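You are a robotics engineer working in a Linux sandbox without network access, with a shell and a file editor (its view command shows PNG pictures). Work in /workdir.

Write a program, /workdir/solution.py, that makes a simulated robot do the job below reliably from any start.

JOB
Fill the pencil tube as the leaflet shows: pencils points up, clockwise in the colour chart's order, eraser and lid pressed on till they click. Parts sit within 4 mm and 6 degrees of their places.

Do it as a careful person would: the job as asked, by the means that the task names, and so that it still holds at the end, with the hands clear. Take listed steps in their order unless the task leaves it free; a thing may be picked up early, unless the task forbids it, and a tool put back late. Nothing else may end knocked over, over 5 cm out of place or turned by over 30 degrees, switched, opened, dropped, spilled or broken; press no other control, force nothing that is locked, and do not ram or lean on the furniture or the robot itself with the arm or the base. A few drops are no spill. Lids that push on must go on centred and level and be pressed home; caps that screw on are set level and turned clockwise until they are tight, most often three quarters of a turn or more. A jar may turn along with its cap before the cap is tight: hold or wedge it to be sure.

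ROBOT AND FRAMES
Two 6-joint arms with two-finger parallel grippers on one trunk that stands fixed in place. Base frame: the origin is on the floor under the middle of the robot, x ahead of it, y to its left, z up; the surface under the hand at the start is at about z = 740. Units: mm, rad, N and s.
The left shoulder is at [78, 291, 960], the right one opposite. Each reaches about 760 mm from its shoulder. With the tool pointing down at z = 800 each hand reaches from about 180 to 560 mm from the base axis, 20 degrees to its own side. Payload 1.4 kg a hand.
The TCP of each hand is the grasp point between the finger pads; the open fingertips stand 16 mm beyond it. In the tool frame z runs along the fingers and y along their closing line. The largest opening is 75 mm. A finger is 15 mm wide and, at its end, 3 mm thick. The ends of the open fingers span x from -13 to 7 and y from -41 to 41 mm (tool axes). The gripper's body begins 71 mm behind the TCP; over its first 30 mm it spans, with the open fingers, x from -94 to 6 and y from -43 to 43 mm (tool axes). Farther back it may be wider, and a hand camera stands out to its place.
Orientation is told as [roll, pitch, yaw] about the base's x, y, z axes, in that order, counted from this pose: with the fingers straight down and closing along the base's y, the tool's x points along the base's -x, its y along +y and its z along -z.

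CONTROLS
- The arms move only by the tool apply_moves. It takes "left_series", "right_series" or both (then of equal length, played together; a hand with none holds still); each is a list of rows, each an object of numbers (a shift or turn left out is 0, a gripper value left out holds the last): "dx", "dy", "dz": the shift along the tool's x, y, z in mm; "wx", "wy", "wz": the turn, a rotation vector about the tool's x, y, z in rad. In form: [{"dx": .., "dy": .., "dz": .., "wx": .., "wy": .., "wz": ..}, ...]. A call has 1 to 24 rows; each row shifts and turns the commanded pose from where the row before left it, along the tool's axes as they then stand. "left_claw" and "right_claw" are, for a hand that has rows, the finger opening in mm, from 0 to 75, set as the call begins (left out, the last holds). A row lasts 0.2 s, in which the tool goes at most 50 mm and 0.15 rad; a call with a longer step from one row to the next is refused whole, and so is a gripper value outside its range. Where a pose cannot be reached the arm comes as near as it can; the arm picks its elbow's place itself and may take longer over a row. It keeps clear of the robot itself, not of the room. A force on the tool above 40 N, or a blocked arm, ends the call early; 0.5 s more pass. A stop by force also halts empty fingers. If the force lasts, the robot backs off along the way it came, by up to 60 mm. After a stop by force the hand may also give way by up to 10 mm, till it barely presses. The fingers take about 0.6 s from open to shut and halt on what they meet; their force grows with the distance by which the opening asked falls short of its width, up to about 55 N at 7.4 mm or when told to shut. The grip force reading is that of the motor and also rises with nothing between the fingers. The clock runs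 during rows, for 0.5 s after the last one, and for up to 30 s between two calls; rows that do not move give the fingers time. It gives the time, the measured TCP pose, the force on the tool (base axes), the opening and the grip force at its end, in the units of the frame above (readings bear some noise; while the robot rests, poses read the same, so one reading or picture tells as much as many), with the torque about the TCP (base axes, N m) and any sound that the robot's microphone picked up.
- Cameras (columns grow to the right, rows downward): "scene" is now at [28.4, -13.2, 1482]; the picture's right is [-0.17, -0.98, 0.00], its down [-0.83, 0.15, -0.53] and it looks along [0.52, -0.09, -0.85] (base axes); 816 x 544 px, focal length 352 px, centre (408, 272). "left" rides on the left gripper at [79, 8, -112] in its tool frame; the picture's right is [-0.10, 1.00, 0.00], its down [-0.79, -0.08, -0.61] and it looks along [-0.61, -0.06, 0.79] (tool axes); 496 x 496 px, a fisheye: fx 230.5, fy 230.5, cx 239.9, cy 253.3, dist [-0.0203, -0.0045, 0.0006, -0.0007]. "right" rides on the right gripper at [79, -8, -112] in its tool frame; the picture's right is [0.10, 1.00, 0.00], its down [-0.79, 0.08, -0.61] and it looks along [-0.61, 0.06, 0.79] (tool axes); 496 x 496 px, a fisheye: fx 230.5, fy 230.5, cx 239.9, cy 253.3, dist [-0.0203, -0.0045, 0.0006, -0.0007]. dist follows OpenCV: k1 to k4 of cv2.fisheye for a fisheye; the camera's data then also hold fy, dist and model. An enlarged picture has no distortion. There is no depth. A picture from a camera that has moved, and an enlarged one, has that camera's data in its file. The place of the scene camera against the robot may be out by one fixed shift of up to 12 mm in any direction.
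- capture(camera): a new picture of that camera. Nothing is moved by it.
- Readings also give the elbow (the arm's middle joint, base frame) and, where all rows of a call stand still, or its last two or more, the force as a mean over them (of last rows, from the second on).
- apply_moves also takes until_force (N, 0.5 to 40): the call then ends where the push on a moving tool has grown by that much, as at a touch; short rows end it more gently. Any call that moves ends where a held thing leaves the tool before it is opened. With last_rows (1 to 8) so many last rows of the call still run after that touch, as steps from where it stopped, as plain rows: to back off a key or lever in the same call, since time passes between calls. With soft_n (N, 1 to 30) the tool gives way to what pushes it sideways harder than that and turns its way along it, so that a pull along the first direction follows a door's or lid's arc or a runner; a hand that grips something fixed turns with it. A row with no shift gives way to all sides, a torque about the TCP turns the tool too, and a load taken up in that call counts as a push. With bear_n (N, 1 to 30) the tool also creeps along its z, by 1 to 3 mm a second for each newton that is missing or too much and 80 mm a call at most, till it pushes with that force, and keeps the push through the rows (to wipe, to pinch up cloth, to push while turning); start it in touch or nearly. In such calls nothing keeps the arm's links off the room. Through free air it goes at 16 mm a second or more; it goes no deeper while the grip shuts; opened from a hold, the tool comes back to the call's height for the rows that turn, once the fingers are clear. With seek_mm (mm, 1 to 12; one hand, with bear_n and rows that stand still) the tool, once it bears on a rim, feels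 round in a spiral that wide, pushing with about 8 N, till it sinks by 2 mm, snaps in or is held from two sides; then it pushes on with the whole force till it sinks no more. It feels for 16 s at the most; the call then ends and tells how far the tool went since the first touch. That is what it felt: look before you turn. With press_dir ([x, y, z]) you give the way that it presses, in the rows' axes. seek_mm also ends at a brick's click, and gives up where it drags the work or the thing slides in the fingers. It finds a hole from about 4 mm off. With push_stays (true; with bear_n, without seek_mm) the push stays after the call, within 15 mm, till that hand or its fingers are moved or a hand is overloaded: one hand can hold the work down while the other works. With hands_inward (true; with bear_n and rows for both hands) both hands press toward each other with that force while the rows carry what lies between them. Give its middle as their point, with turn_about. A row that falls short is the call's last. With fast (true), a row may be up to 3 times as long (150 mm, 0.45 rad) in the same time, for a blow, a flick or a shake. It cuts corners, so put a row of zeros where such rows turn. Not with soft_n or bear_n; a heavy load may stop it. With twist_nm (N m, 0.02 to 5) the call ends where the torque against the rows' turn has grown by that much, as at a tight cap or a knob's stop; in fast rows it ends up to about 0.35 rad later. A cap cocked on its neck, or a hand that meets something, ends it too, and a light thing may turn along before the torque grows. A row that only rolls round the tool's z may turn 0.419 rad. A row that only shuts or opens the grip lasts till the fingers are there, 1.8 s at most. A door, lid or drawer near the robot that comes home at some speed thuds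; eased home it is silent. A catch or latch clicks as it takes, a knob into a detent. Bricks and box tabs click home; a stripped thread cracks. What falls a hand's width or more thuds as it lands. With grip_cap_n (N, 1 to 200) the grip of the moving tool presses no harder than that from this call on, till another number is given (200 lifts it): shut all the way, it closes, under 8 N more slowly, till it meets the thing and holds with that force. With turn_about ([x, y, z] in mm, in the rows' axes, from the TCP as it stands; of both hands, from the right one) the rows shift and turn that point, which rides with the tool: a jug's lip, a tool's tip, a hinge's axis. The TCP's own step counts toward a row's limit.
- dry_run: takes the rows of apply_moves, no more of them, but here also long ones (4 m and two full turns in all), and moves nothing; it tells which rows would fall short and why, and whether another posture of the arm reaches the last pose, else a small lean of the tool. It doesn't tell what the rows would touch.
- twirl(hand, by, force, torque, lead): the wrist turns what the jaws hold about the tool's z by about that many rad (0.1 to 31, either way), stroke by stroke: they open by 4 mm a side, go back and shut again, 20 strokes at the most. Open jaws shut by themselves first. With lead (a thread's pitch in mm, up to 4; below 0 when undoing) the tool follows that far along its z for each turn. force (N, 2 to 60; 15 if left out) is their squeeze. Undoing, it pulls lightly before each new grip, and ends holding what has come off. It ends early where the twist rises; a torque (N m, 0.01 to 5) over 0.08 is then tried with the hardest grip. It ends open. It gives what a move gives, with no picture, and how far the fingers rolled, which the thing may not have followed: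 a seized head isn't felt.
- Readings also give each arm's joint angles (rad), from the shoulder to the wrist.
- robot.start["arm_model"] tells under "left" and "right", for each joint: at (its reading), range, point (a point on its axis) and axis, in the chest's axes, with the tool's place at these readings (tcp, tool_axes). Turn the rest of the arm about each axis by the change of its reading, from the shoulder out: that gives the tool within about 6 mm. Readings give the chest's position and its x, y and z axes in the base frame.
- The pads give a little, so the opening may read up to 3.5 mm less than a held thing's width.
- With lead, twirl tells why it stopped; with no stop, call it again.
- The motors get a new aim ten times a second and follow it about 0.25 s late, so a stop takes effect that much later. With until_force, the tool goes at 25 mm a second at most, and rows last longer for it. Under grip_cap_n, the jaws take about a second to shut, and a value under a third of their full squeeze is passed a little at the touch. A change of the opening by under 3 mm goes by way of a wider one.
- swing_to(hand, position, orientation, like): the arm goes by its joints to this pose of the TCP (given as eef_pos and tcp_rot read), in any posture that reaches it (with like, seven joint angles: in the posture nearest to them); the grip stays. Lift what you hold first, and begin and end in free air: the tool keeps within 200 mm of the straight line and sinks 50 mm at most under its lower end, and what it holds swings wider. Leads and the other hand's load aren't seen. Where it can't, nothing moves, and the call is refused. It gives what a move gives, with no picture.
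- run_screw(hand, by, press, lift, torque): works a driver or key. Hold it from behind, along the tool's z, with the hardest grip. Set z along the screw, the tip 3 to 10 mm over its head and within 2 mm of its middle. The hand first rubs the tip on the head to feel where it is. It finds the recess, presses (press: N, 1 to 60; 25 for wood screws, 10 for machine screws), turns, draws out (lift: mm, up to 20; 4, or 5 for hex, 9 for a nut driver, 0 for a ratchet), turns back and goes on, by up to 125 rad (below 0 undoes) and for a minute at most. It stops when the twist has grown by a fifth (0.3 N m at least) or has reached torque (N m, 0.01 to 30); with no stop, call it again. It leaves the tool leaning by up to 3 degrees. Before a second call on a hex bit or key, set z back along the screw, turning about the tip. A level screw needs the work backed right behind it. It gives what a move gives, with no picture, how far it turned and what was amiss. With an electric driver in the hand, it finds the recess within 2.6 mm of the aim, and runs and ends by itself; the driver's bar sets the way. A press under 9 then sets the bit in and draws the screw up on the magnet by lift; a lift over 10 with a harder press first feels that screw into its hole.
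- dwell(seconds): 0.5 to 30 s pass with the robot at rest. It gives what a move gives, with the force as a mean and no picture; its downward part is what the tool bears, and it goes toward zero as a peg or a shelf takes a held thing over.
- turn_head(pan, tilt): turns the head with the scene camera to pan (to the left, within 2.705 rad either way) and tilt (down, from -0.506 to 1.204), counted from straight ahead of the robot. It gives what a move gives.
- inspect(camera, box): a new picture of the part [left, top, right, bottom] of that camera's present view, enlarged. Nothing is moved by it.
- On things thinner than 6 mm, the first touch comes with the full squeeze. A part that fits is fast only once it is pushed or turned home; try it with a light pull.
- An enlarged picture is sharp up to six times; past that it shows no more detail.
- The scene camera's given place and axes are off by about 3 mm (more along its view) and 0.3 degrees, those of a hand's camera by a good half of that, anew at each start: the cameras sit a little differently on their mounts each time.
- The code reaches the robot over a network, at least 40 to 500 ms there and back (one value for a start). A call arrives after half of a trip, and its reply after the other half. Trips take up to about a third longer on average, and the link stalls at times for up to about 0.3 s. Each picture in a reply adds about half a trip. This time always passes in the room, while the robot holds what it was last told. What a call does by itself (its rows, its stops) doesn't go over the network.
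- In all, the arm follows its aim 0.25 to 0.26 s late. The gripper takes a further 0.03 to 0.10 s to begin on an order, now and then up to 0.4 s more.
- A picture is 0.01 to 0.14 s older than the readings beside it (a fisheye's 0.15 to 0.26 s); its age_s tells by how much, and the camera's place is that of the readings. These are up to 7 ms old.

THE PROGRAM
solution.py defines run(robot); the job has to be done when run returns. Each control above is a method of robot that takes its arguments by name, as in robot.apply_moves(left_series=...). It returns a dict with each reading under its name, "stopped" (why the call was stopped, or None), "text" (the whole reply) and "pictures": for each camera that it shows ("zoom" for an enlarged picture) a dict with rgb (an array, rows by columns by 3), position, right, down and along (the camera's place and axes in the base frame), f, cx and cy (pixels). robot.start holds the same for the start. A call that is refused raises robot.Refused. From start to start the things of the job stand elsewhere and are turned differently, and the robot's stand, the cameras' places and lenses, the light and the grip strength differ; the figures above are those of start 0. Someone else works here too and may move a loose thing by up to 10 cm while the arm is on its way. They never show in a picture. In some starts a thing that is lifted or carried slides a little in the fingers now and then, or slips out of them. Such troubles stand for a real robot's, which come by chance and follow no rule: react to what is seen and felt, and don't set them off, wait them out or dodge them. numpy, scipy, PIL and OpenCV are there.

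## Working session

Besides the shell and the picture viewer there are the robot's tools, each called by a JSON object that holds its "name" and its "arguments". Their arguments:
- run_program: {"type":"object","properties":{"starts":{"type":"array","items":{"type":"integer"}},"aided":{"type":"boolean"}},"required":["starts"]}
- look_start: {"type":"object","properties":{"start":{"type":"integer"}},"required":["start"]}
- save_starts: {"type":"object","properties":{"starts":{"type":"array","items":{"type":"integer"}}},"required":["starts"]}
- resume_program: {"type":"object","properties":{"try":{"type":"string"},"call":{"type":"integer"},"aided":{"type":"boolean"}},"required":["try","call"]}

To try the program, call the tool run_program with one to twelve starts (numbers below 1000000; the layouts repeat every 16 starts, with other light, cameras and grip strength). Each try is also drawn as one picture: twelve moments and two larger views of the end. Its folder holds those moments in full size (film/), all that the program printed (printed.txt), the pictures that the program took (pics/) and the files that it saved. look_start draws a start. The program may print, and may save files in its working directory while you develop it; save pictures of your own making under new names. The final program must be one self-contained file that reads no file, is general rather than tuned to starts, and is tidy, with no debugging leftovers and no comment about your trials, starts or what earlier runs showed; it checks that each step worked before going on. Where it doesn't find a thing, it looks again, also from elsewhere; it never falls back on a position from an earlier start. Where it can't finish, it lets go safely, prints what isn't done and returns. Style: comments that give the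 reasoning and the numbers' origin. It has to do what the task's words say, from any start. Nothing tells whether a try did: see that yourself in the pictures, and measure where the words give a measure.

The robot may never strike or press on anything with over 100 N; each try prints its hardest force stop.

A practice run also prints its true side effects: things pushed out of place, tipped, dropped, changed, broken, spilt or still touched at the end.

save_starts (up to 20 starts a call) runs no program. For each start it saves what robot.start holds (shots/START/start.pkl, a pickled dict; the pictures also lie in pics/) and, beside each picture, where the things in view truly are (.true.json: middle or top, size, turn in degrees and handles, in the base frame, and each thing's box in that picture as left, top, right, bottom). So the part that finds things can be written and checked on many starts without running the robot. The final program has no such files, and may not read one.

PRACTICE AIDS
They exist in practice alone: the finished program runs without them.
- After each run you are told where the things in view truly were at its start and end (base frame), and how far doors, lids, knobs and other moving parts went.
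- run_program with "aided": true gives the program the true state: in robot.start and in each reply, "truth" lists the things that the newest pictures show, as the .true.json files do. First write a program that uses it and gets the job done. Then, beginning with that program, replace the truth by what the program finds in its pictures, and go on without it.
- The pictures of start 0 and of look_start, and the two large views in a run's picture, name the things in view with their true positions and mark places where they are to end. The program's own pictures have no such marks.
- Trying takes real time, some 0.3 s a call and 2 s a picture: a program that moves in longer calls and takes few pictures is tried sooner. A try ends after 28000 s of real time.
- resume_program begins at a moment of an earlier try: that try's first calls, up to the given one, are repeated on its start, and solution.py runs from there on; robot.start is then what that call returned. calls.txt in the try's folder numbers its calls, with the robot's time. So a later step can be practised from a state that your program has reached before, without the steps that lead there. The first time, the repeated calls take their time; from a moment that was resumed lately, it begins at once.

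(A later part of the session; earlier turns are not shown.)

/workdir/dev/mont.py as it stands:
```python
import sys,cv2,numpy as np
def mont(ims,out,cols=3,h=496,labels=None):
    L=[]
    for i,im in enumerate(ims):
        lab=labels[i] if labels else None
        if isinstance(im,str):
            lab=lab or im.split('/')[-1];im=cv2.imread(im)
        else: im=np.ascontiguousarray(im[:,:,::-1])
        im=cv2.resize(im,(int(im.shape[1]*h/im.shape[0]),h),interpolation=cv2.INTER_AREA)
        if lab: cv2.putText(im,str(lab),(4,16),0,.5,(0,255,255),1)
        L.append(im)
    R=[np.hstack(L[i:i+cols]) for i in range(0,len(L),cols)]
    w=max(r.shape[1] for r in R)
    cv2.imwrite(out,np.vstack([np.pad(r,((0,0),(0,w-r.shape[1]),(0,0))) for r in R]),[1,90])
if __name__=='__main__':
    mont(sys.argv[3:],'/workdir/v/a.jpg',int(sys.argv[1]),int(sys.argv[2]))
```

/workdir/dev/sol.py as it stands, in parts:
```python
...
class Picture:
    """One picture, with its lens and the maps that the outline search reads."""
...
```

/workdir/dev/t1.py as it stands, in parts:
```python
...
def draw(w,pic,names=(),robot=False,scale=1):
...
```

```bash
cd /workdir/dev; cat > dat.py <<'E'
from t1 import *
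import glob,sol
def load(runs='../runs/01[34]_start*'):
    for d in sorted(glob.glob(runs)):
        poses,wood,data=pickle.load(open(d+'/data.pkl','rb'))
        for cam,names,pd,wb in data[1:]:
            yield d.split('start')[-1],cam,names,Picture(cam,pd,wood[cam]),pickle.loads(wb),poses
if __name__=='__main__':
    ims=[];lab=[]
    for s,cam,names,pic,w,poses in load('../runs/014_start4'):
        if cam!='scene' and len(names)==1: ims.append(draw(w,pic,names,scale=2));lab.append(f'{names[0]} f{pic.focal:.0f}')
    mont(ims[:8],'../v/a.jpg',4,496,lab)
E
python3 dat.py
```

```text
(no output)
```

View /workdir/v/a.jpg

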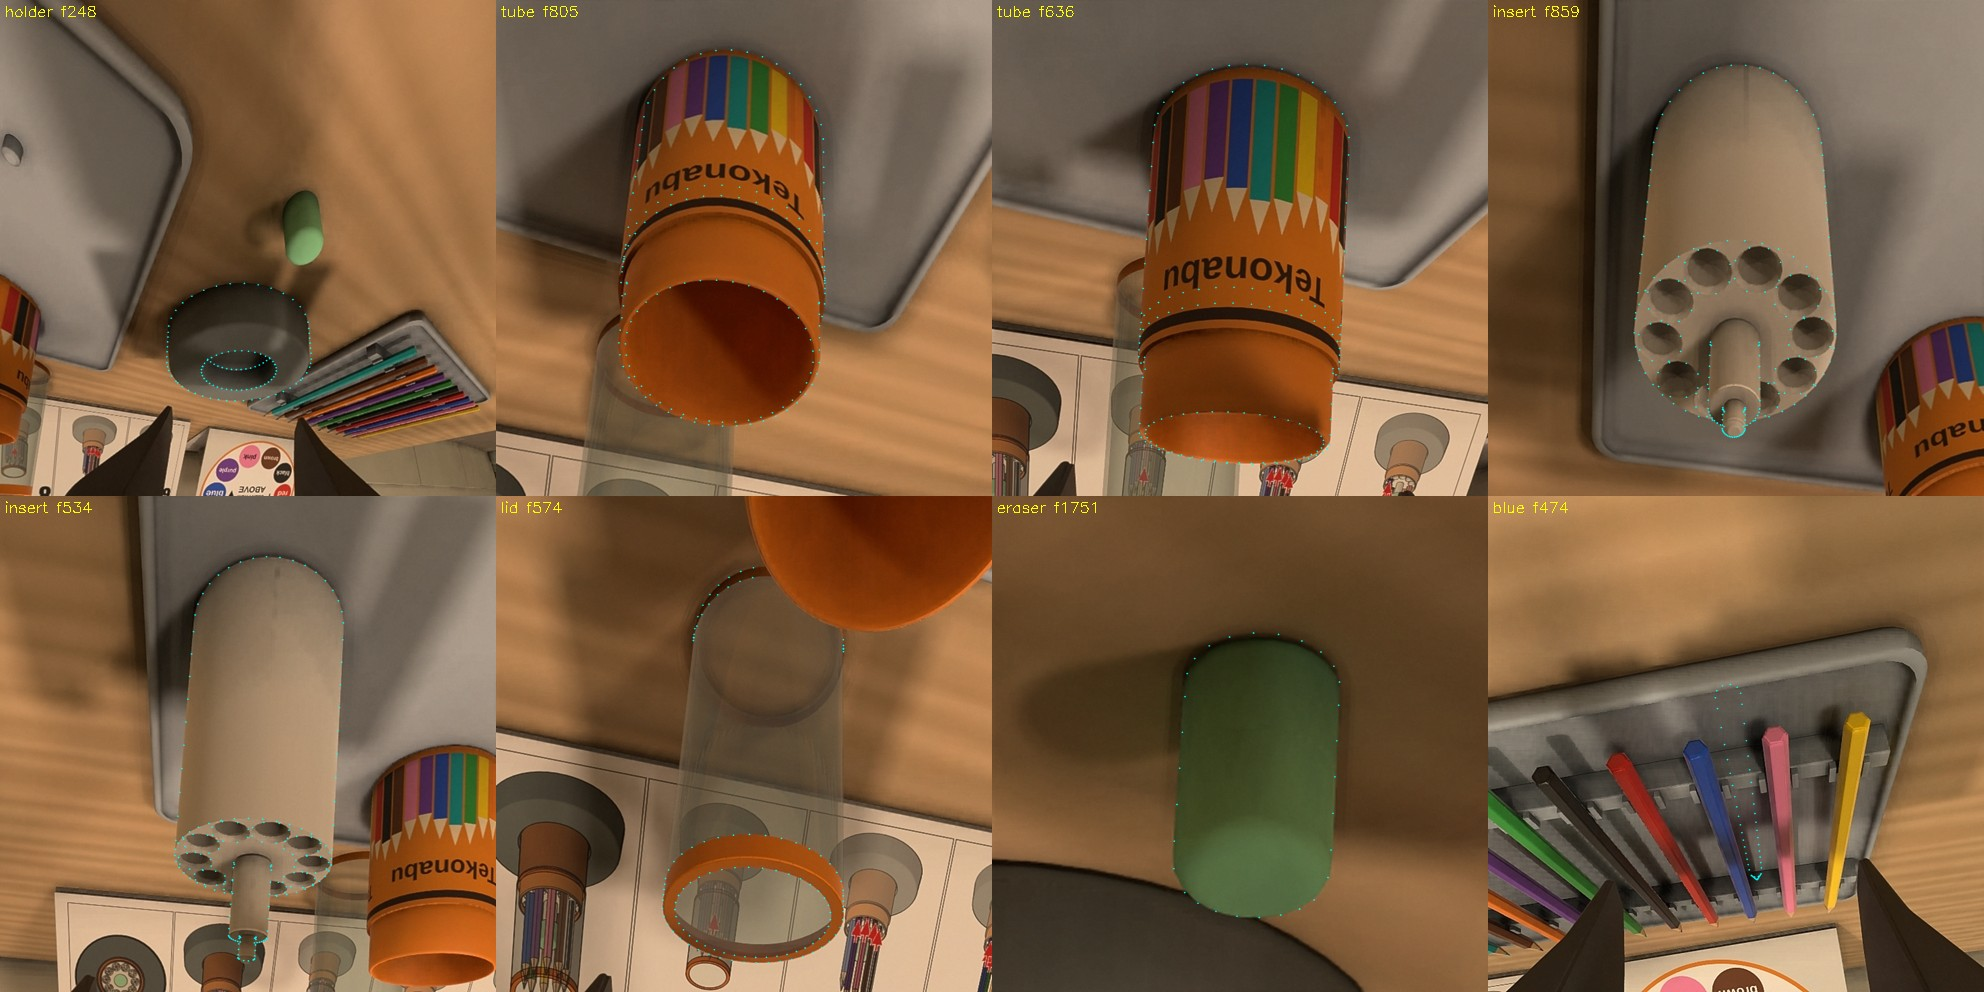

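```bash
cd /workdir/dev; ls; wc -l parts/*.py; cat parts/0_head.py parts/1_arm.py
```

```text
__pycache__
an1.py
an2.py
an3.py
an4.py
an5.py
an6.py
base.py
build.sh
cal.pkl
dat.py
fit0.py
geo1.py
geo2.py
geo3.py
geo4.py
ho.py
kin0.py
mont.py
parts
plot.py
sol.py
t1.py
t2.py
  107 parts/0_head.py
  135 parts/1_arm.py
  126 parts/2_shapes.py
  171 parts/3_picture.py
  236 parts/4_world.py
  189 parts/5_rig.py
  964 total
"""Fill the pencil tube as the leaflet shows.

Order of work: tube into the holder, insert into the tube, eraser onto the insert's pin,
ten pencils points up and clockwise in the chart's order, lid on.

The fits leave about a millimetre of play, while the arms' readings are off by several
millimetres and degrees. So one Kalman filter (World) holds the errors of the cameras and
arms together with the poses of all parts, and every picture corrects it by fitting the
parts' known outlines to the picture's edges. The arms (Arm) are steered joint by joint
against their friction. Job holds the steps and their checks.

Units: mm, rad, N, s. Poses are 4 x 4 matrices; a twist is a shift and a rotation vector.
"""
import itertools
from collections import namedtuple
from functools import cached_property

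import cv2
import numpy as np
from scipy.ndimage import gaussian_filter1d
from scipy.optimize import linear_sum_assignment
from scipy.spatial import ConvexHull

X, Y, Z = np.eye(3)
ZERO = np.zeros(3)
TABLE = 740.0  # height of the table top, from the task; it defines the estimate's heights


class Setback(Exception):
    """A step did not work; the step is tried again from its beginning."""


# ------------------------------------------------------------------ rigid motions

def unit(v):
    return v / (np.linalg.norm(v, axis=-1, keepdims=True) + 1e-12)


def frame(shift=ZERO, turn=ZERO):
    """The pose with this position and this rotation vector."""
    pose = np.eye(4)
    pose[:3, :3] = cv2.Rodrigues(np.asarray(turn, float))[0]
    pose[:3, 3] = shift
    return pose


def from_axes(origin, x, y, z):
    return np.vstack([np.column_stack([x, y, z, origin]), [0, 0, 0, 1]])


def from_twist(twist):
    return frame(twist[:3], twist[3:])


def twist_of(pose):
    return np.concatenate([pose[:3, 3], cv2.Rodrigues(pose[:3, :3])[0].ravel()])


def inverse(pose):
    back = np.eye(4)
    back[:3, :3] = pose[:3, :3].T
    back[:3, 3] = -pose[:3, 3] @ pose[:3, :3]
    return back


def carry(pose, points):
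    """Points given in a pose's axes, told in the axes that the pose is given in."""
    return points @ pose[:3, :3].T + pose[:3, 3]


def shifted(pose, shift):
    moved = pose.copy()
    moved[:3, 3] += shift
    return moved


def adjoint(pose):
    """Maps a small twist in a pose's own axes to the same motion in the outer axes."""
    matrix = np.zeros((6, 6))
    matrix[:3, :3] = matrix[3:, 3:] = pose[:3, :3]
    matrix[:3, 3:] = np.cross(pose[:3, 3], pose[:3, :3].T).T
    return matrix


def along(origin, axis, across=Z):
    """A pose whose z runs along axis and whose y lies as near to across as it can."""
    x = unit(np.cross(across, axis))
    return from_axes(origin, x, np.cross(axis, x), axis)


def hand_pose(position, heading, tilt):
    """The tool with a level closing line, leaning by tilt from straight down toward heading."""
    return frame(position, Z * heading) @ frame(turn=Y * (np.pi - tilt))


def bearing(v):
    return np.arctan2(v[1], v[0])


def wrap(angle):
    return (angle + np.pi) % (2 * np.pi) - np.pi


def circle(radius, height, count):
    angles = 2 * np.pi * np.arange(count) / count
    return np.column_stack([radius * np.cos(angles), radius * np.sin(angles), np.full(count, height)])


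# ------------------------------------------------------------------ the arms

# Joint axes, the links after them and the ranges, as robot.start["arm_model"] tells them.
# The last link ends at the TCP. Angles count as for the right arm; the left is its mirror.
AXES = np.array([Z, Y, Y, Y, X, Z])
LINKS = np.array([[20, 0, 0], [0, 0, 264], [-60, 0, 245], [0, 0, 74], [0, 0, 0], [44, 0, 166.3]])
LOWER = np.array([-2.583, -1.536, 0.3, -1.536, -1.536, -2.059])
UPPER = np.array([3.019, 2.059, 3.054, 1.536, 1.536, 2.059])

# A joint moves only once its aim is this far ahead (rad, measured in small steps).
FRICTION = np.array([0.006, 0.022, 0.016, 0.018, 0.010, 0.009])
# Torque per radian of aim beyond that (N m, measured by pressing on the table).
STIFFNESS = np.array([70.0, 65.0, 75.0, 13.0, 11.0, 10.0])
# The soft wrist joints trail the others by about 0.09 s, which is this part of a row.
WRIST_LEAD = np.array([0, 0, 0, 0.45, 0.45, 0.45])


class Hull:
    """A convex piece of the robot: its faces for lines of sight, its skin for clearances."""

    def __init__(self, corners):
        corners = np.array(corners, float)
        faces = np.unique(ConvexHull(corners).equations.round(4), axis=0)
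        self.faces = np.resize(faces, (12, 4))  # repeated to one length, so that hulls stack
        halves = [(a + b) / 2 for a, b in itertools.combinations(corners, 2)]
        self.skin = np.unique(np.vstack([corners, halves]), axis=0)


def block(*ranges):
    return Hull(list(itertools.product(*ranges)))


# Pieces by the link that carries them (6 is the tool), from the task's figures and pictures.
PIECES = [(1, block((-33, 33), (-35, 35), (-30, 290))),
          (2, block((-88, 28), (-34, 34), (-28, 70))),
          (2, block((-86, -34), (-27, 27), (70, 272))),
          (3, block((-70, 30), (-32, 32), (0, 102))),
          (6, block((-74, -14), (-30, 30), (-166, -95))),
          (6, block((-94, 6), (-46, 46), (-101, -70))),
          (6, block((-22, 75), (-12, 12), (-134, -120))),
          (6, block((70, 102), (-21, 21), (-137, -106)))]
# A finger is a wedge: (x, thickness, z) of its corners, with the pad's face at y = 0.
FINGER = [(3, 3, 16), (-7.5, 3, 16), (10, 25, -69), (-89, 12, -69)]
FINGERS = {side: Hull([(x, side * y, z) for x, thick, z in FINGER for y in (0, thick)])
           for side in (1, -1)}


def chain(q):
    """Poses of the six links and of the tool, seen from the shoulder."""
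    poses, pose, link = [], np.eye(4), ZERO
    for axis, angle, next_link in zip(AXES, q, LINKS):
        pose = pose @ frame(link, axis * angle)
        poses.append(pose)
        link = next_link
    return poses + [pose @ frame(link)]


def joints_for(pose):
    """Joint angles (elbow up) for a tool pose seen from the shoulder; None if too far."""
    wrist = carry(pose, -LINKS[5])
    swivel = bearing(wrist)
    rest = frame(turn=-Z * swivel) @ pose
    sway, pitch = -np.arcsin(np.clip(rest[1, 2], -1, 1)), np.arctan2(rest[0, 2], rest[2, 2])
    roll = bearing((frame(turn=-X * sway) @ frame(turn=-Y * pitch) @ rest)[:, 0])
    out = np.hypot(*wrist[:2]) - LINKS[0, 0] - LINKS[3, 2] * np.sin(pitch)
    up = wrist[2] - LINKS[3, 2] * np.cos(pitch)
    upper, fore = LINKS[1, 2], np.linalg.norm(LINKS[2])
    cosine = (out ** 2 + up ** 2 - upper ** 2 - fore ** 2) / (2 * upper * fore)
    if abs(cosine) > 1:
        return None
    bend = np.arccos(cosine)
    shoulder = np.arctan2(out, up) - np.arctan2(fore * np.sin(bend), upper + fore * cosine)
    elbow = bend + np.arctan2(-LINKS[2, 0], LINKS[2, 2])
    return np.array([swivel, shoulder, elbow, wrap(pitch - shoulder - elbow), sway, roll])


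def room_left(q):
    """How far the joint that is nearest to an end of its range can still turn."""
    return -1.0 if q is None else min((q - LOWER).min(), (UPPER - q).min())


class Arm:
    """What is read from one arm and what it was told."""

    def __init__(self, side, reply):
        self.side = side
        self.outward = 1 if side == "left" else -1
        self.shoulder = frame([60, 300 * self.outward, 960])
        self.read(reply)
        self.aim = self.q.copy()
        self.last_way = np.zeros(6)  # the way each joint last moved
        self.opening = self.width
        self.slack = {1: FRICTION.copy(), -1: FRICTION.copy()}  # learnt anew as the arm moves
        self.holds = None

    def read(self, reply):
        roll, pitch, yaw = reply[self.side + "_tcp_rot"]
        pose = (frame(reply[self.side + "_eef_pos"], Z * yaw) @ frame(turn=Y * pitch)
                @ frame(turn=X * roll) @ frame(turn=Y * np.pi))
        self.q = joints_for(inverse(self.shoulder) @ pose)
        self.width = reply[self.side + "_width"]
        self.force = np.array(reply[self.side + "_force"])

    def rows_through(self, aims):
        """Rows of apply_moves that take the commanded pose through these joint angles."""
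        poses = [chain(q)[-1] for q in [self.aim] + list(aims)]
        return [dict(zip(("dx", "dy", "dz", "wx", "wy", "wz"), twist_of(inverse(a) @ b).tolist()))
                for a, b in zip(poses, poses[1:])]

    def ahead(self, step):
        """How far the aim has to lead each joint for it to move the way of step."""
        return np.where(step > 0, self.slack[1], -self.slack[-1])

    def learn(self, step):
        """After a free move, the aim's lead on each moved joint is its friction there."""
        for way, slack in self.slack.items():
            moved = step * way > 0
            lead = np.clip(way * (self.aim - self.q), 0.1 * FRICTION, 2.2 * FRICTION)
            slack[moved] += 0.7 * (lead - slack)[moved]


def between(a, b, stride, swing=0.125):
    """Even steps in the joints from a to b, in which the tool goes stride and turns swing at most."""
    count = 1
    while True:
        path = np.linspace(a, b, count + 1)
        poses = [chain(q)[-1] for q in path]
        steps = np.array([twist_of(inverse(p) @ r) for p, r in zip(poses, poses[1:])])
        excess = max(np.linalg.norm(steps[:, :3], axis=1).max() / stride,
                     np.linalg.norm(steps[:, 3:], axis=1).max() / swing)
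        if excess <= 1:
            return list(path[1:])
        count = int(np.ceil(count * excess))
```

```bash
cd /workdir/dev; cat parts/2_shapes.py parts/3_picture.py
```

```text
# ------------------------------------------------------------------ the parts

Outline = namedtuple("Outline", "points tangents outward spins")
SMOOTH, LINE = 0, 1  # a profile's corner shows only against the background, or always


class Shape:
    """A part that is round about its z axis, with z = 0 at its foot.

    profiles: runs of (radius, height, SMOOTH or LINE), outward along the underside, then up
    shells:   (inner radius, outer radius, foot, top) of what is solid and cannot be seen through
    clear:    further shells, which can be seen through
    paints:   (colour, points that show this colour from any side)
    marks:    circles (middle, radius) off the axis, which tell how the part is turned
    """

    def __init__(self, profiles, shells, paints, clear=(), marks=(), ring_points=40, loose_edge=0.03):
        self.profiles = [np.array(profile, float) for profile in profiles]
        self.shells = np.array(shells, float)
        self.paints = [(colour, np.array(points, float)) for colour, points in paints]
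        self.marks, self.ring_points, self.loose_edge = marks, ring_points, loose_edge
        self.solids = np.array([*shells, *clear], float)
        self.radius, self.height = self.solids[:, 1].max(), self.solids[:, 3].max()
        self.skin = np.vstack([circle(outer, z, int(outer / 2) + 3) for _, outer, foot, top in self.solids
                               for z in np.linspace(foot, top, int((top - foot) // 15) + 2)])

    def outline(self, eye):
        """Points on the lines that the part shows to an eye at this place, hidden or not."""
        rows = [row for profile in self.profiles for row in self.profile_lines(profile, eye)]
        for middle, radius in self.marks:
            rows += [(middle + radius * out, np.cross(Z, out), ZERO, middle) for out in circle(1, 0, 8)]
        return Outline(*np.array(rows).transpose(1, 0, 2))

    def profile_lines(self, profile, eye):
        toward, distance = unit(eye * [1, 1, 0]), np.hypot(*eye[:2])
        sideways = np.cross(Z, toward)
        corners = profile[:, :2]
        normals = unit(np.diff(corners, axis=0)[:, ::-1] * [1, -1])
        # A band of the surface faces the eye where slope * cos(angle from the eye's side) > least.
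        slope = normals[:, 0] * distance
        least = normals[:, 0] * corners[:-1, 0] - normals[:, 1] * (eye[2] - corners[:-1, 1])
        for k in np.flatnonzero(abs(least) < slope):  # bands that turn away: straight flanks
            cosine, run = least[k] / slope[k], corners[k + 1] - corners[k]
            length = np.linalg.norm(run)
            count = int(min(length / 1.5, 4 + length / 12))
            for side in (1, -1):
                out = toward * cosine + sideways * side * np.sqrt(1 - cosine ** 2)
                for r, z in corners[k] + run * (np.arange(count)[:, None] + 0.5) / max(count, 1):
                    yield (out * r + Z * z, unit(out * run[0] + Z * run[1]),
                           out * normals[k, 0] + Z * normals[k, 1], ZERO)
        angles = 2 * np.pi * (np.arange(self.ring_points) + 0.5) / self.ring_points
        outs = np.outer(np.cos(angles), toward) + np.outer(np.sin(angles), sideways)
        rounds = np.outer(np.cos(angles), sideways) - np.outer(np.sin(angles), toward)
        facing = slope[:, None] * np.cos(angles) > least[:, None]
        for k, (r, z, kind) in enumerate(profile[1:-1]):  # corners: arcs
            brink = facing[k] != facing[k + 1]
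            normal = unit(normals[k] + normals[k + 1])
            for i in np.flatnonzero(brink | (facing[k] & (kind == LINE))):
                yield outs[i] * r + Z * z, rounds[i], (outs[i] * normal[0] + Z * normal[1]) * brink[i], ZERO

    def hides(self, points, eye, margin):
        """Which points (own axes) lie behind the part, grown by margin, as seen from eye."""
        inner, outer, foot, top = (self.shells + margin * np.array([-1, 1, -1, 1])).T[:, :, None]
        ray = eye - points
        rise = np.where(abs(ray[:, 2]) < 1e-6, 1e-6, ray[:, 2])
        first, last = np.sort(np.clip([(foot - points[:, 2]) / rise, (top - points[:, 2]) / rise], 0, 1), axis=0)
        nearest = -(points[:, :2] * ray[:, :2]).sum(1) / ((ray[:, :2] ** 2).sum(1) + 1e-9)
        at_first, at_last, at_nearest = (np.linalg.norm(points[:, :2] + t[..., None] * ray[:, :2], axis=-1)
                                         for t in (first, last, np.clip(nearest, first, last)))
        return ((last > first) & (at_nearest < outer) & (np.maximum(at_first, at_last) > inner)).any(0)

    def distance(self, points):
        """The least distance of points (own axes) from the part, taken as solid."""
        _, outer, foot, top = self.solids.T[:, :, None]
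        beside = np.hypot(points[:, 0], points[:, 1]) - outer
        beyond = np.maximum(foot - points[:, 2], points[:, 2] - top)
        return np.hypot(np.maximum(beside, 0), np.maximum(beyond, 0)).min()


def on_axis(*heights):
    return [(0, 0, z) for z in heights]


# Colours as red, green and blue over those of the table's wood in the same camera, which
# takes out the light and the camera's cast. All sizes were measured in enlarged pictures.
COLOURS = {"red": (1.0, 0.25, 0.35), "orange": (1.2, 0.8, 0.35), "yellow": (1.2, 1.35, 0.4),
           "green": (0.3, 0.95, 0.55), "teal": (0.15, 1.0, 1.4), "blue": (0.25, 0.55, 1.8),
           "purple": (0.55, 0.4, 1.3), "pink": (1.2, 0.95, 1.8), "brown": (0.55, 0.45, 0.4),
           "black": (0.25, 0.32, 0.45), "stone": (0.7, 0.98, 1.3), "card": (1.05, 0.72, 0.3),
           "ivory": (1.1, 1.35, 1.65), "rubber": (0.7, 1.4, 1.2), "cedar": (1.15, 1.2, 1.15)}
# Clockwise from above, as the colour chart prints them and as steps 5 to 7 of the leaflet list them.
PENCILS = ("red", "orange", "yellow", "green", "teal", "blue", "purple", "pink", "brown", "black")
HOLES = circle(18.45, 80.0, 10)  # the holes' mouths in the insert, anticlockwise

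SHAPES = {
    "holder": Shape([[(0, 0, SMOOTH), (57.0, 0, SMOOTH), (57.8, 1, SMOOTH), (57.8, 27, SMOOTH),
                      (57.4, 28.5, SMOOTH), (56.3, 29.6, SMOOTH), (54.8, 30, SMOOTH),
                      (30.7, 30, LINE), (29.8, 27, SMOOTH), (29.8, 9, LINE), (0, 9, SMOOTH)]],
                    [(30.7, 57.8, 0, 27), (30.7, 55.5, 27, 30)], [("stone", circle(44, 30, 12))]),
    "tube": Shape([[(0, 0, SMOOTH), (28.5, 0, SMOOTH), (28.5, 58, LINE), (28.5, 62, LINE),
                    (28.5, 66, SMOOTH), (26.9, 66, SMOOTH), (26.9, 88, SMOOTH), (25.2, 88, LINE),
                    (25.2, 2, SMOOTH)]],
                  [(25.2, 28.5, 0, 66), (25.2, 26.9, 66, 88), (0, 25.2, 0, 2)],
                  [("card", np.vstack([circle(25.5, 84, 10)]))]),
    "insert": Shape([[(0, 0, SMOOTH), (24.6, 0, SMOOTH), (24.6, 80, LINE), (6, 80, SMOOTH),
                      (6, 104, SMOOTH), (2.6, 104, SMOOTH), (2.6, 111, SMOOTH), (0, 112, SMOOTH)]],
                    [(0, 24.6, 0, 80), (0, 6, 80, 104), (0, 2.6, 104, 112)],
                    [("ivory", on_axis(10, 20, 30, 40, 85, 92, 99))],
                    marks=[(hole, 5.5) for hole in HOLES]),
    "eraser": Shape([[(0, 0, SMOOTH), (8.4, 0, SMOOTH), (8.4, 22, SMOOTH), (7.9, 23.4, SMOOTH),
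                      (6.4, 24, SMOOTH), (0, 24, SMOOTH)]],
                    [(0, 8.4, 0, 22), (0, 7, 22, 24)], [("rubber", on_axis(2, 7, 12, 17, 22))], ring_points=20),
    "lid": Shape([[(27.3, 0.5, SMOOTH), (29.3, 0.5, SMOOTH), (29.3, 5.5, LINE), (29.3, 6, SMOOTH)],
                  [(29.3, 113, SMOOTH), (29.3, 114, LINE), (29.3, 122, SMOOTH), (25.3, 122, LINE),
                   (25.3, 120, SMOOTH)]],
                 [(27.3, 29.3, 0.5, 5.5), (25.3, 29.3, 114, 122)], [("card", circle(27.3, 120, 12))],
                 clear=[(27.3, 29.3, 5.5, 114)]),
}
# A pencil is six-sided, 7 mm over the flats and 8 over the corners, so its flanks are loose.
SHAPES.update({
    name: Shape([[(0, 0, SMOOTH), (3.8, 0, SMOOTH), (3.8, 159, LINE), (0.4, 175, SMOOTH), (0, 175, SMOOTH)]],
                [(0, 3.8, 0, 159), (0, 0.5, 159, 175)],
                [(name, on_axis(*np.linspace(4, 152, 12))), ("cedar", on_axis(164, 167))],
                ring_points=10, loose_edge=0.25) for name in PENCILS})


# ------------------------------------------------------------------ pictures

DIRECTIONS = 8  # edge directions that are told apart in the coarse search


def colour_features(tint):
    """Hue and brightness of colours, scaled so that shading moves them by about 1."""
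    total = tint.sum(-1, keepdims=True) + 0.05
    return np.concatenate([tint / total / 0.07, np.log(total) / 0.5], axis=-1)


class Picture:
    """One picture, with its lens and the maps that the outline search reads."""

    def __init__(self, camera, data, wood=None):
        self.camera = camera
        self.pose = from_axes(data["position"], data["right"], data["down"], data["along"])
        self.pose = from_twist(twist_of(self.pose))  # the axes come rounded: square them up
        self.focal, self.centre = data["f"], np.array([data["cx"], data["cy"]])
        self.fisheye = data["dist"] if data.get("model") == "fisheye" else None
        self.rgb = data["rgb"].astype(np.float32)
        self.size = np.array(self.rgb.shape[1::-1])
        self.wood = self.wood_colour() if wood is None else wood
        self.likenesses = {}

    def project(self, points):
        """Pixels of points given in the camera's axes."""
        across, depth = points[..., :2], np.maximum(points[..., 2:], 1)
        if self.fisheye is None:
            return across * (self.focal / depth) + self.centre
        radius = np.linalg.norm(across, axis=-1, keepdims=True) + 1e-9
        angle = np.arctan2(radius, depth)
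        bent = angle * np.polyval([*self.fisheye[::-1], 1], angle ** 2)
        return across * (self.focal * bent / radius) + self.centre

    def shows(self, points, border=4):
        """Which points (camera's axes) fall into the picture; a fisheye ends 61 degrees out."""
        pixels = self.project(points)
        inside = ((pixels > border) & (pixels < self.size - 1 - border)).all(-1)
        return inside & (unit(points)[..., 2] > np.cos(np.radians(61)))

    def sample(self, pixels):
        return cv2.remap(self.rgb, pixels.astype(np.float32), None, cv2.INTER_LINEAR,
                         borderMode=cv2.BORDER_REPLICATE)

    def wood_colour(self):
        """The usual colour among the warm, moderately saturated spots of the table in view."""
        spots = carry(inverse(self.pose), table_grid(10))
        colours = self.sample(self.project(spots[self.shows(spots)])[None])[0] + 1
        steps = -np.diff(np.log(colours), axis=1)
        return np.median(colours[((steps > 0.1) & (steps < 0.65)).all(1)], axis=0)

    @cached_property
    def features(self):
        return colour_features(cv2.GaussianBlur(self.rgb, (0, 0), 0.6) / self.wood)

    def likeness(self, colour):
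        """Map of how like this colour the pixels are, 0 to 255."""
        if colour not in self.likenesses:
            gap = self.features - colour_features(np.float32(COLOURS[colour]))
            self.likenesses[colour] = (255 * np.exp(-0.5 * np.einsum("ijk,ijk->ij", gap, gap))).astype(np.uint8)
        return self.likenesses[colour]

    @cached_property
    def edge_maps(self):
        """For each direction, a map of how clearly an edge runs that way, 0 to 255."""
        smooth = cv2.GaussianBlur(self.rgb, (0, 0), 0.8)
        dx, dy = (cv2.Sobel(smooth, -1, *order, scale=1 / 8) for order in ((1, 0), (0, 1)))
        xx, yy, xy = (np.einsum("ijk,ijk->ij", a, b) for a, b in ((dx, dx), (dy, dy), (dx, dy)))
        scale = 1 / (xx + yy + self.faint ** 2)
        plus, cross = (xx - yy) * scale, 2 * xy * scale  # the gradient's doubled angle
        doubled = 2 * np.pi * np.arange(DIRECTIONS) / DIRECTIONS
        return [cv2.addWeighted(plus, 400 * np.cos(a), cross, 400 * np.sin(a), -145, dtype=cv2.CV_8U)
                for a in doubled]

    @property
    def faint(self):
        """The gradient (levels per pixel) that the wood's grain and the noise reach."""
        return 0.018 * self.wood.mean()

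    def edges_near(self, pixels, normals, reach):
        """For each pixel the offset along its normal to the likeliest edge, and its clearness."""
        offsets = np.arange(-np.ceil(reach) - 2, np.ceil(reach) + 2.1, 0.5)
        line = pixels[:, None] + offsets[:, None] * normals[:, None]
        tangents = (normals[:, ::-1] * [1, -1])[:, None]
        strip = np.mean([self.sample(line + k * tangents) for k in (-1.5, 0, 1.5)], axis=0)
        slope = 2 * np.linalg.norm(gaussian_filter1d(strip, 1.4, axis=1, order=1), axis=2)
        before, here, after = slope[:, :-2], slope[:, 1:-1], slope[:, 2:]
        peak = (here >= before) & (here > after) & (abs(offsets[1:-1]) <= reach)
        best = np.argmax(peak * here * np.exp(-(offsets[1:-1] / reach) ** 2), axis=1)
        peak, before, here, after = (a[np.arange(len(best)), best] for a in (peak, before, here, after))
        between_samples = 0.25 * (before - after) / np.minimum(before - 2 * here + after, -1e-6)
        return ((offsets[1:-1][best] + between_samples) * peak,
                peak * here ** 2 / (here ** 2 + self.faint ** 2))


def table_grid(step):
    """Spots on the table wherever an arm could work, out to 780 mm from a shoulder."""
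    x, y = np.meshgrid(np.arange(230, 800, step), np.arange(-720, 560, step))
    spots = np.column_stack([x.ravel(), y.ravel(), np.full(x.size, TABLE)])
    return spots[np.hypot(spots[:, 0] - 60, abs(spots[:, 1]) - 300) < 780]


def point_motions(outline):
    """How each outline point moves with a twist of its part; turning a round part moves none."""
    motions = np.zeros((len(outline.points), 3, 6))
    motions[:, :, :3] = np.eye(3)
    for k, (axis, arms) in enumerate(zip((X, Y, Z), (outline.points, outline.points, outline.spins))):
        motions[:, :, 3 + k] = np.cross(axis, arms)
    return motions


def in_picture(picture, pose, outline):
    """Pixels and unit normals of an outline, and the normal shifts per twist and per swelling."""
    points = carry(pose, outline.points)
    pixels = picture.project(points)
    per_mm = np.stack([picture.project(points + 0.1 * axis) - pixels for axis in pose[:3, :3].T], axis=-1) / 0.1
    normals = unit(np.einsum("nij,nj->ni", per_mm, outline.tangents))[:, ::-1] * [1, -1]
    across = np.einsum("ni,nij->nj", normals, per_mm)
    swelling = np.sign((across * outline.outward).sum(1)) * np.linalg.norm(across, axis=1)
    return pixels, normals, np.einsum("nj,njk->nk", across, point_motions(outline)), swelling


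class Template:
    """A part's outline and paint at one pose, to be scored at many poses near it."""

    def __init__(self, picture, pose, outline, paints):
        _, normals, self.shifts, _ = in_picture(picture, pose, outline)
        direction = np.round(np.arctan2(normals[:, 1], normals[:, 0]) * DIRECTIONS / np.pi) % DIRECTIONS
        self.picture = picture
        self.maps = picture.edge_maps + [picture.likeness(colour) for colour, _ in paints]
        self.layers = np.concatenate([direction] + [np.full(len(spots), DIRECTIONS + k)
                                                    for k, (_, spots) in enumerate(paints)]).astype(int)
        points = np.vstack([outline.points] + [spots for _, spots in paints])
        painted = self.layers >= DIRECTIONS
        self.weights = np.where(painted, 0.3 / max(painted.sum(), 1), 0.7 / len(normals)) / 255
        spins = np.vstack([outline.spins, np.zeros((painted.sum(), 3))])
        self.points = carry(pose, points)
        self.motions = pose[:3, :3] @ point_motions(Outline(points, None, None, spins))

    def scores(self, twists, leeway):
        """0 to 1 for each twist, letting every point miss by up to leeway pixels."""
        moved = self.points + (twists @ self.motions.reshape(-1, 6).T).reshape(len(twists), -1, 3)
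        pixels = np.clip(self.picture.project(moved) + 0.5, 0, self.picture.size - 1).astype(int)
        x, y = pixels[..., 0], pixels[..., 1]
        left, top = max(x.min() - leeway, 0), max(y.min() - leeway, 0)
        window = np.s_[top:y.max() + leeway + 1, left:x.max() + leeway + 1]
        brush = np.ones((2 * leeway + 1,) * 2, np.uint8)
        maps = np.array([cv2.dilate(layer[window], brush) for layer in self.maps])
        return maps[self.layers, y - top, x - left] @ self.weights

    def search(self, covariance, count=1500):
        """The best twist within a covariance: a swarm of trials, drawn ever closer together."""
        random = np.random.default_rng(0)
        root = np.linalg.cholesky(covariance)
        modes = root @ np.linalg.svd(self.shifts @ root, full_matrices=False)[2].T
        sweep = np.percentile(abs(self.shifts @ modes), 95, axis=0) + 1e-9  # pixels per sigma
        leeway = 1
        while np.prod(np.maximum(2.5 * sweep / leeway, 1)) > count:
            leeway = int(leeway * 1.3) + 1
        count = int(np.clip(20 * np.prod(np.maximum(2.5 * sweep / leeway, 1)), 200, count))
        trials = 1.4 * random.standard_normal((count, len(sweep)))
        while True:
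            merit = self.scores(trials @ modes.T, leeway) - 0.004 * (trials ** 2).sum(1)
            best = trials[np.argsort(-merit)[:count // 12]]
            if leeway == 0:
                return modes @ best[0]
            scatter = np.minimum(0.6 * leeway / sweep, 0.5) * random.standard_normal((11, *best.shape))
            trials, leeway = np.vstack([best, *(best + scatter)]), leeway // 2
```

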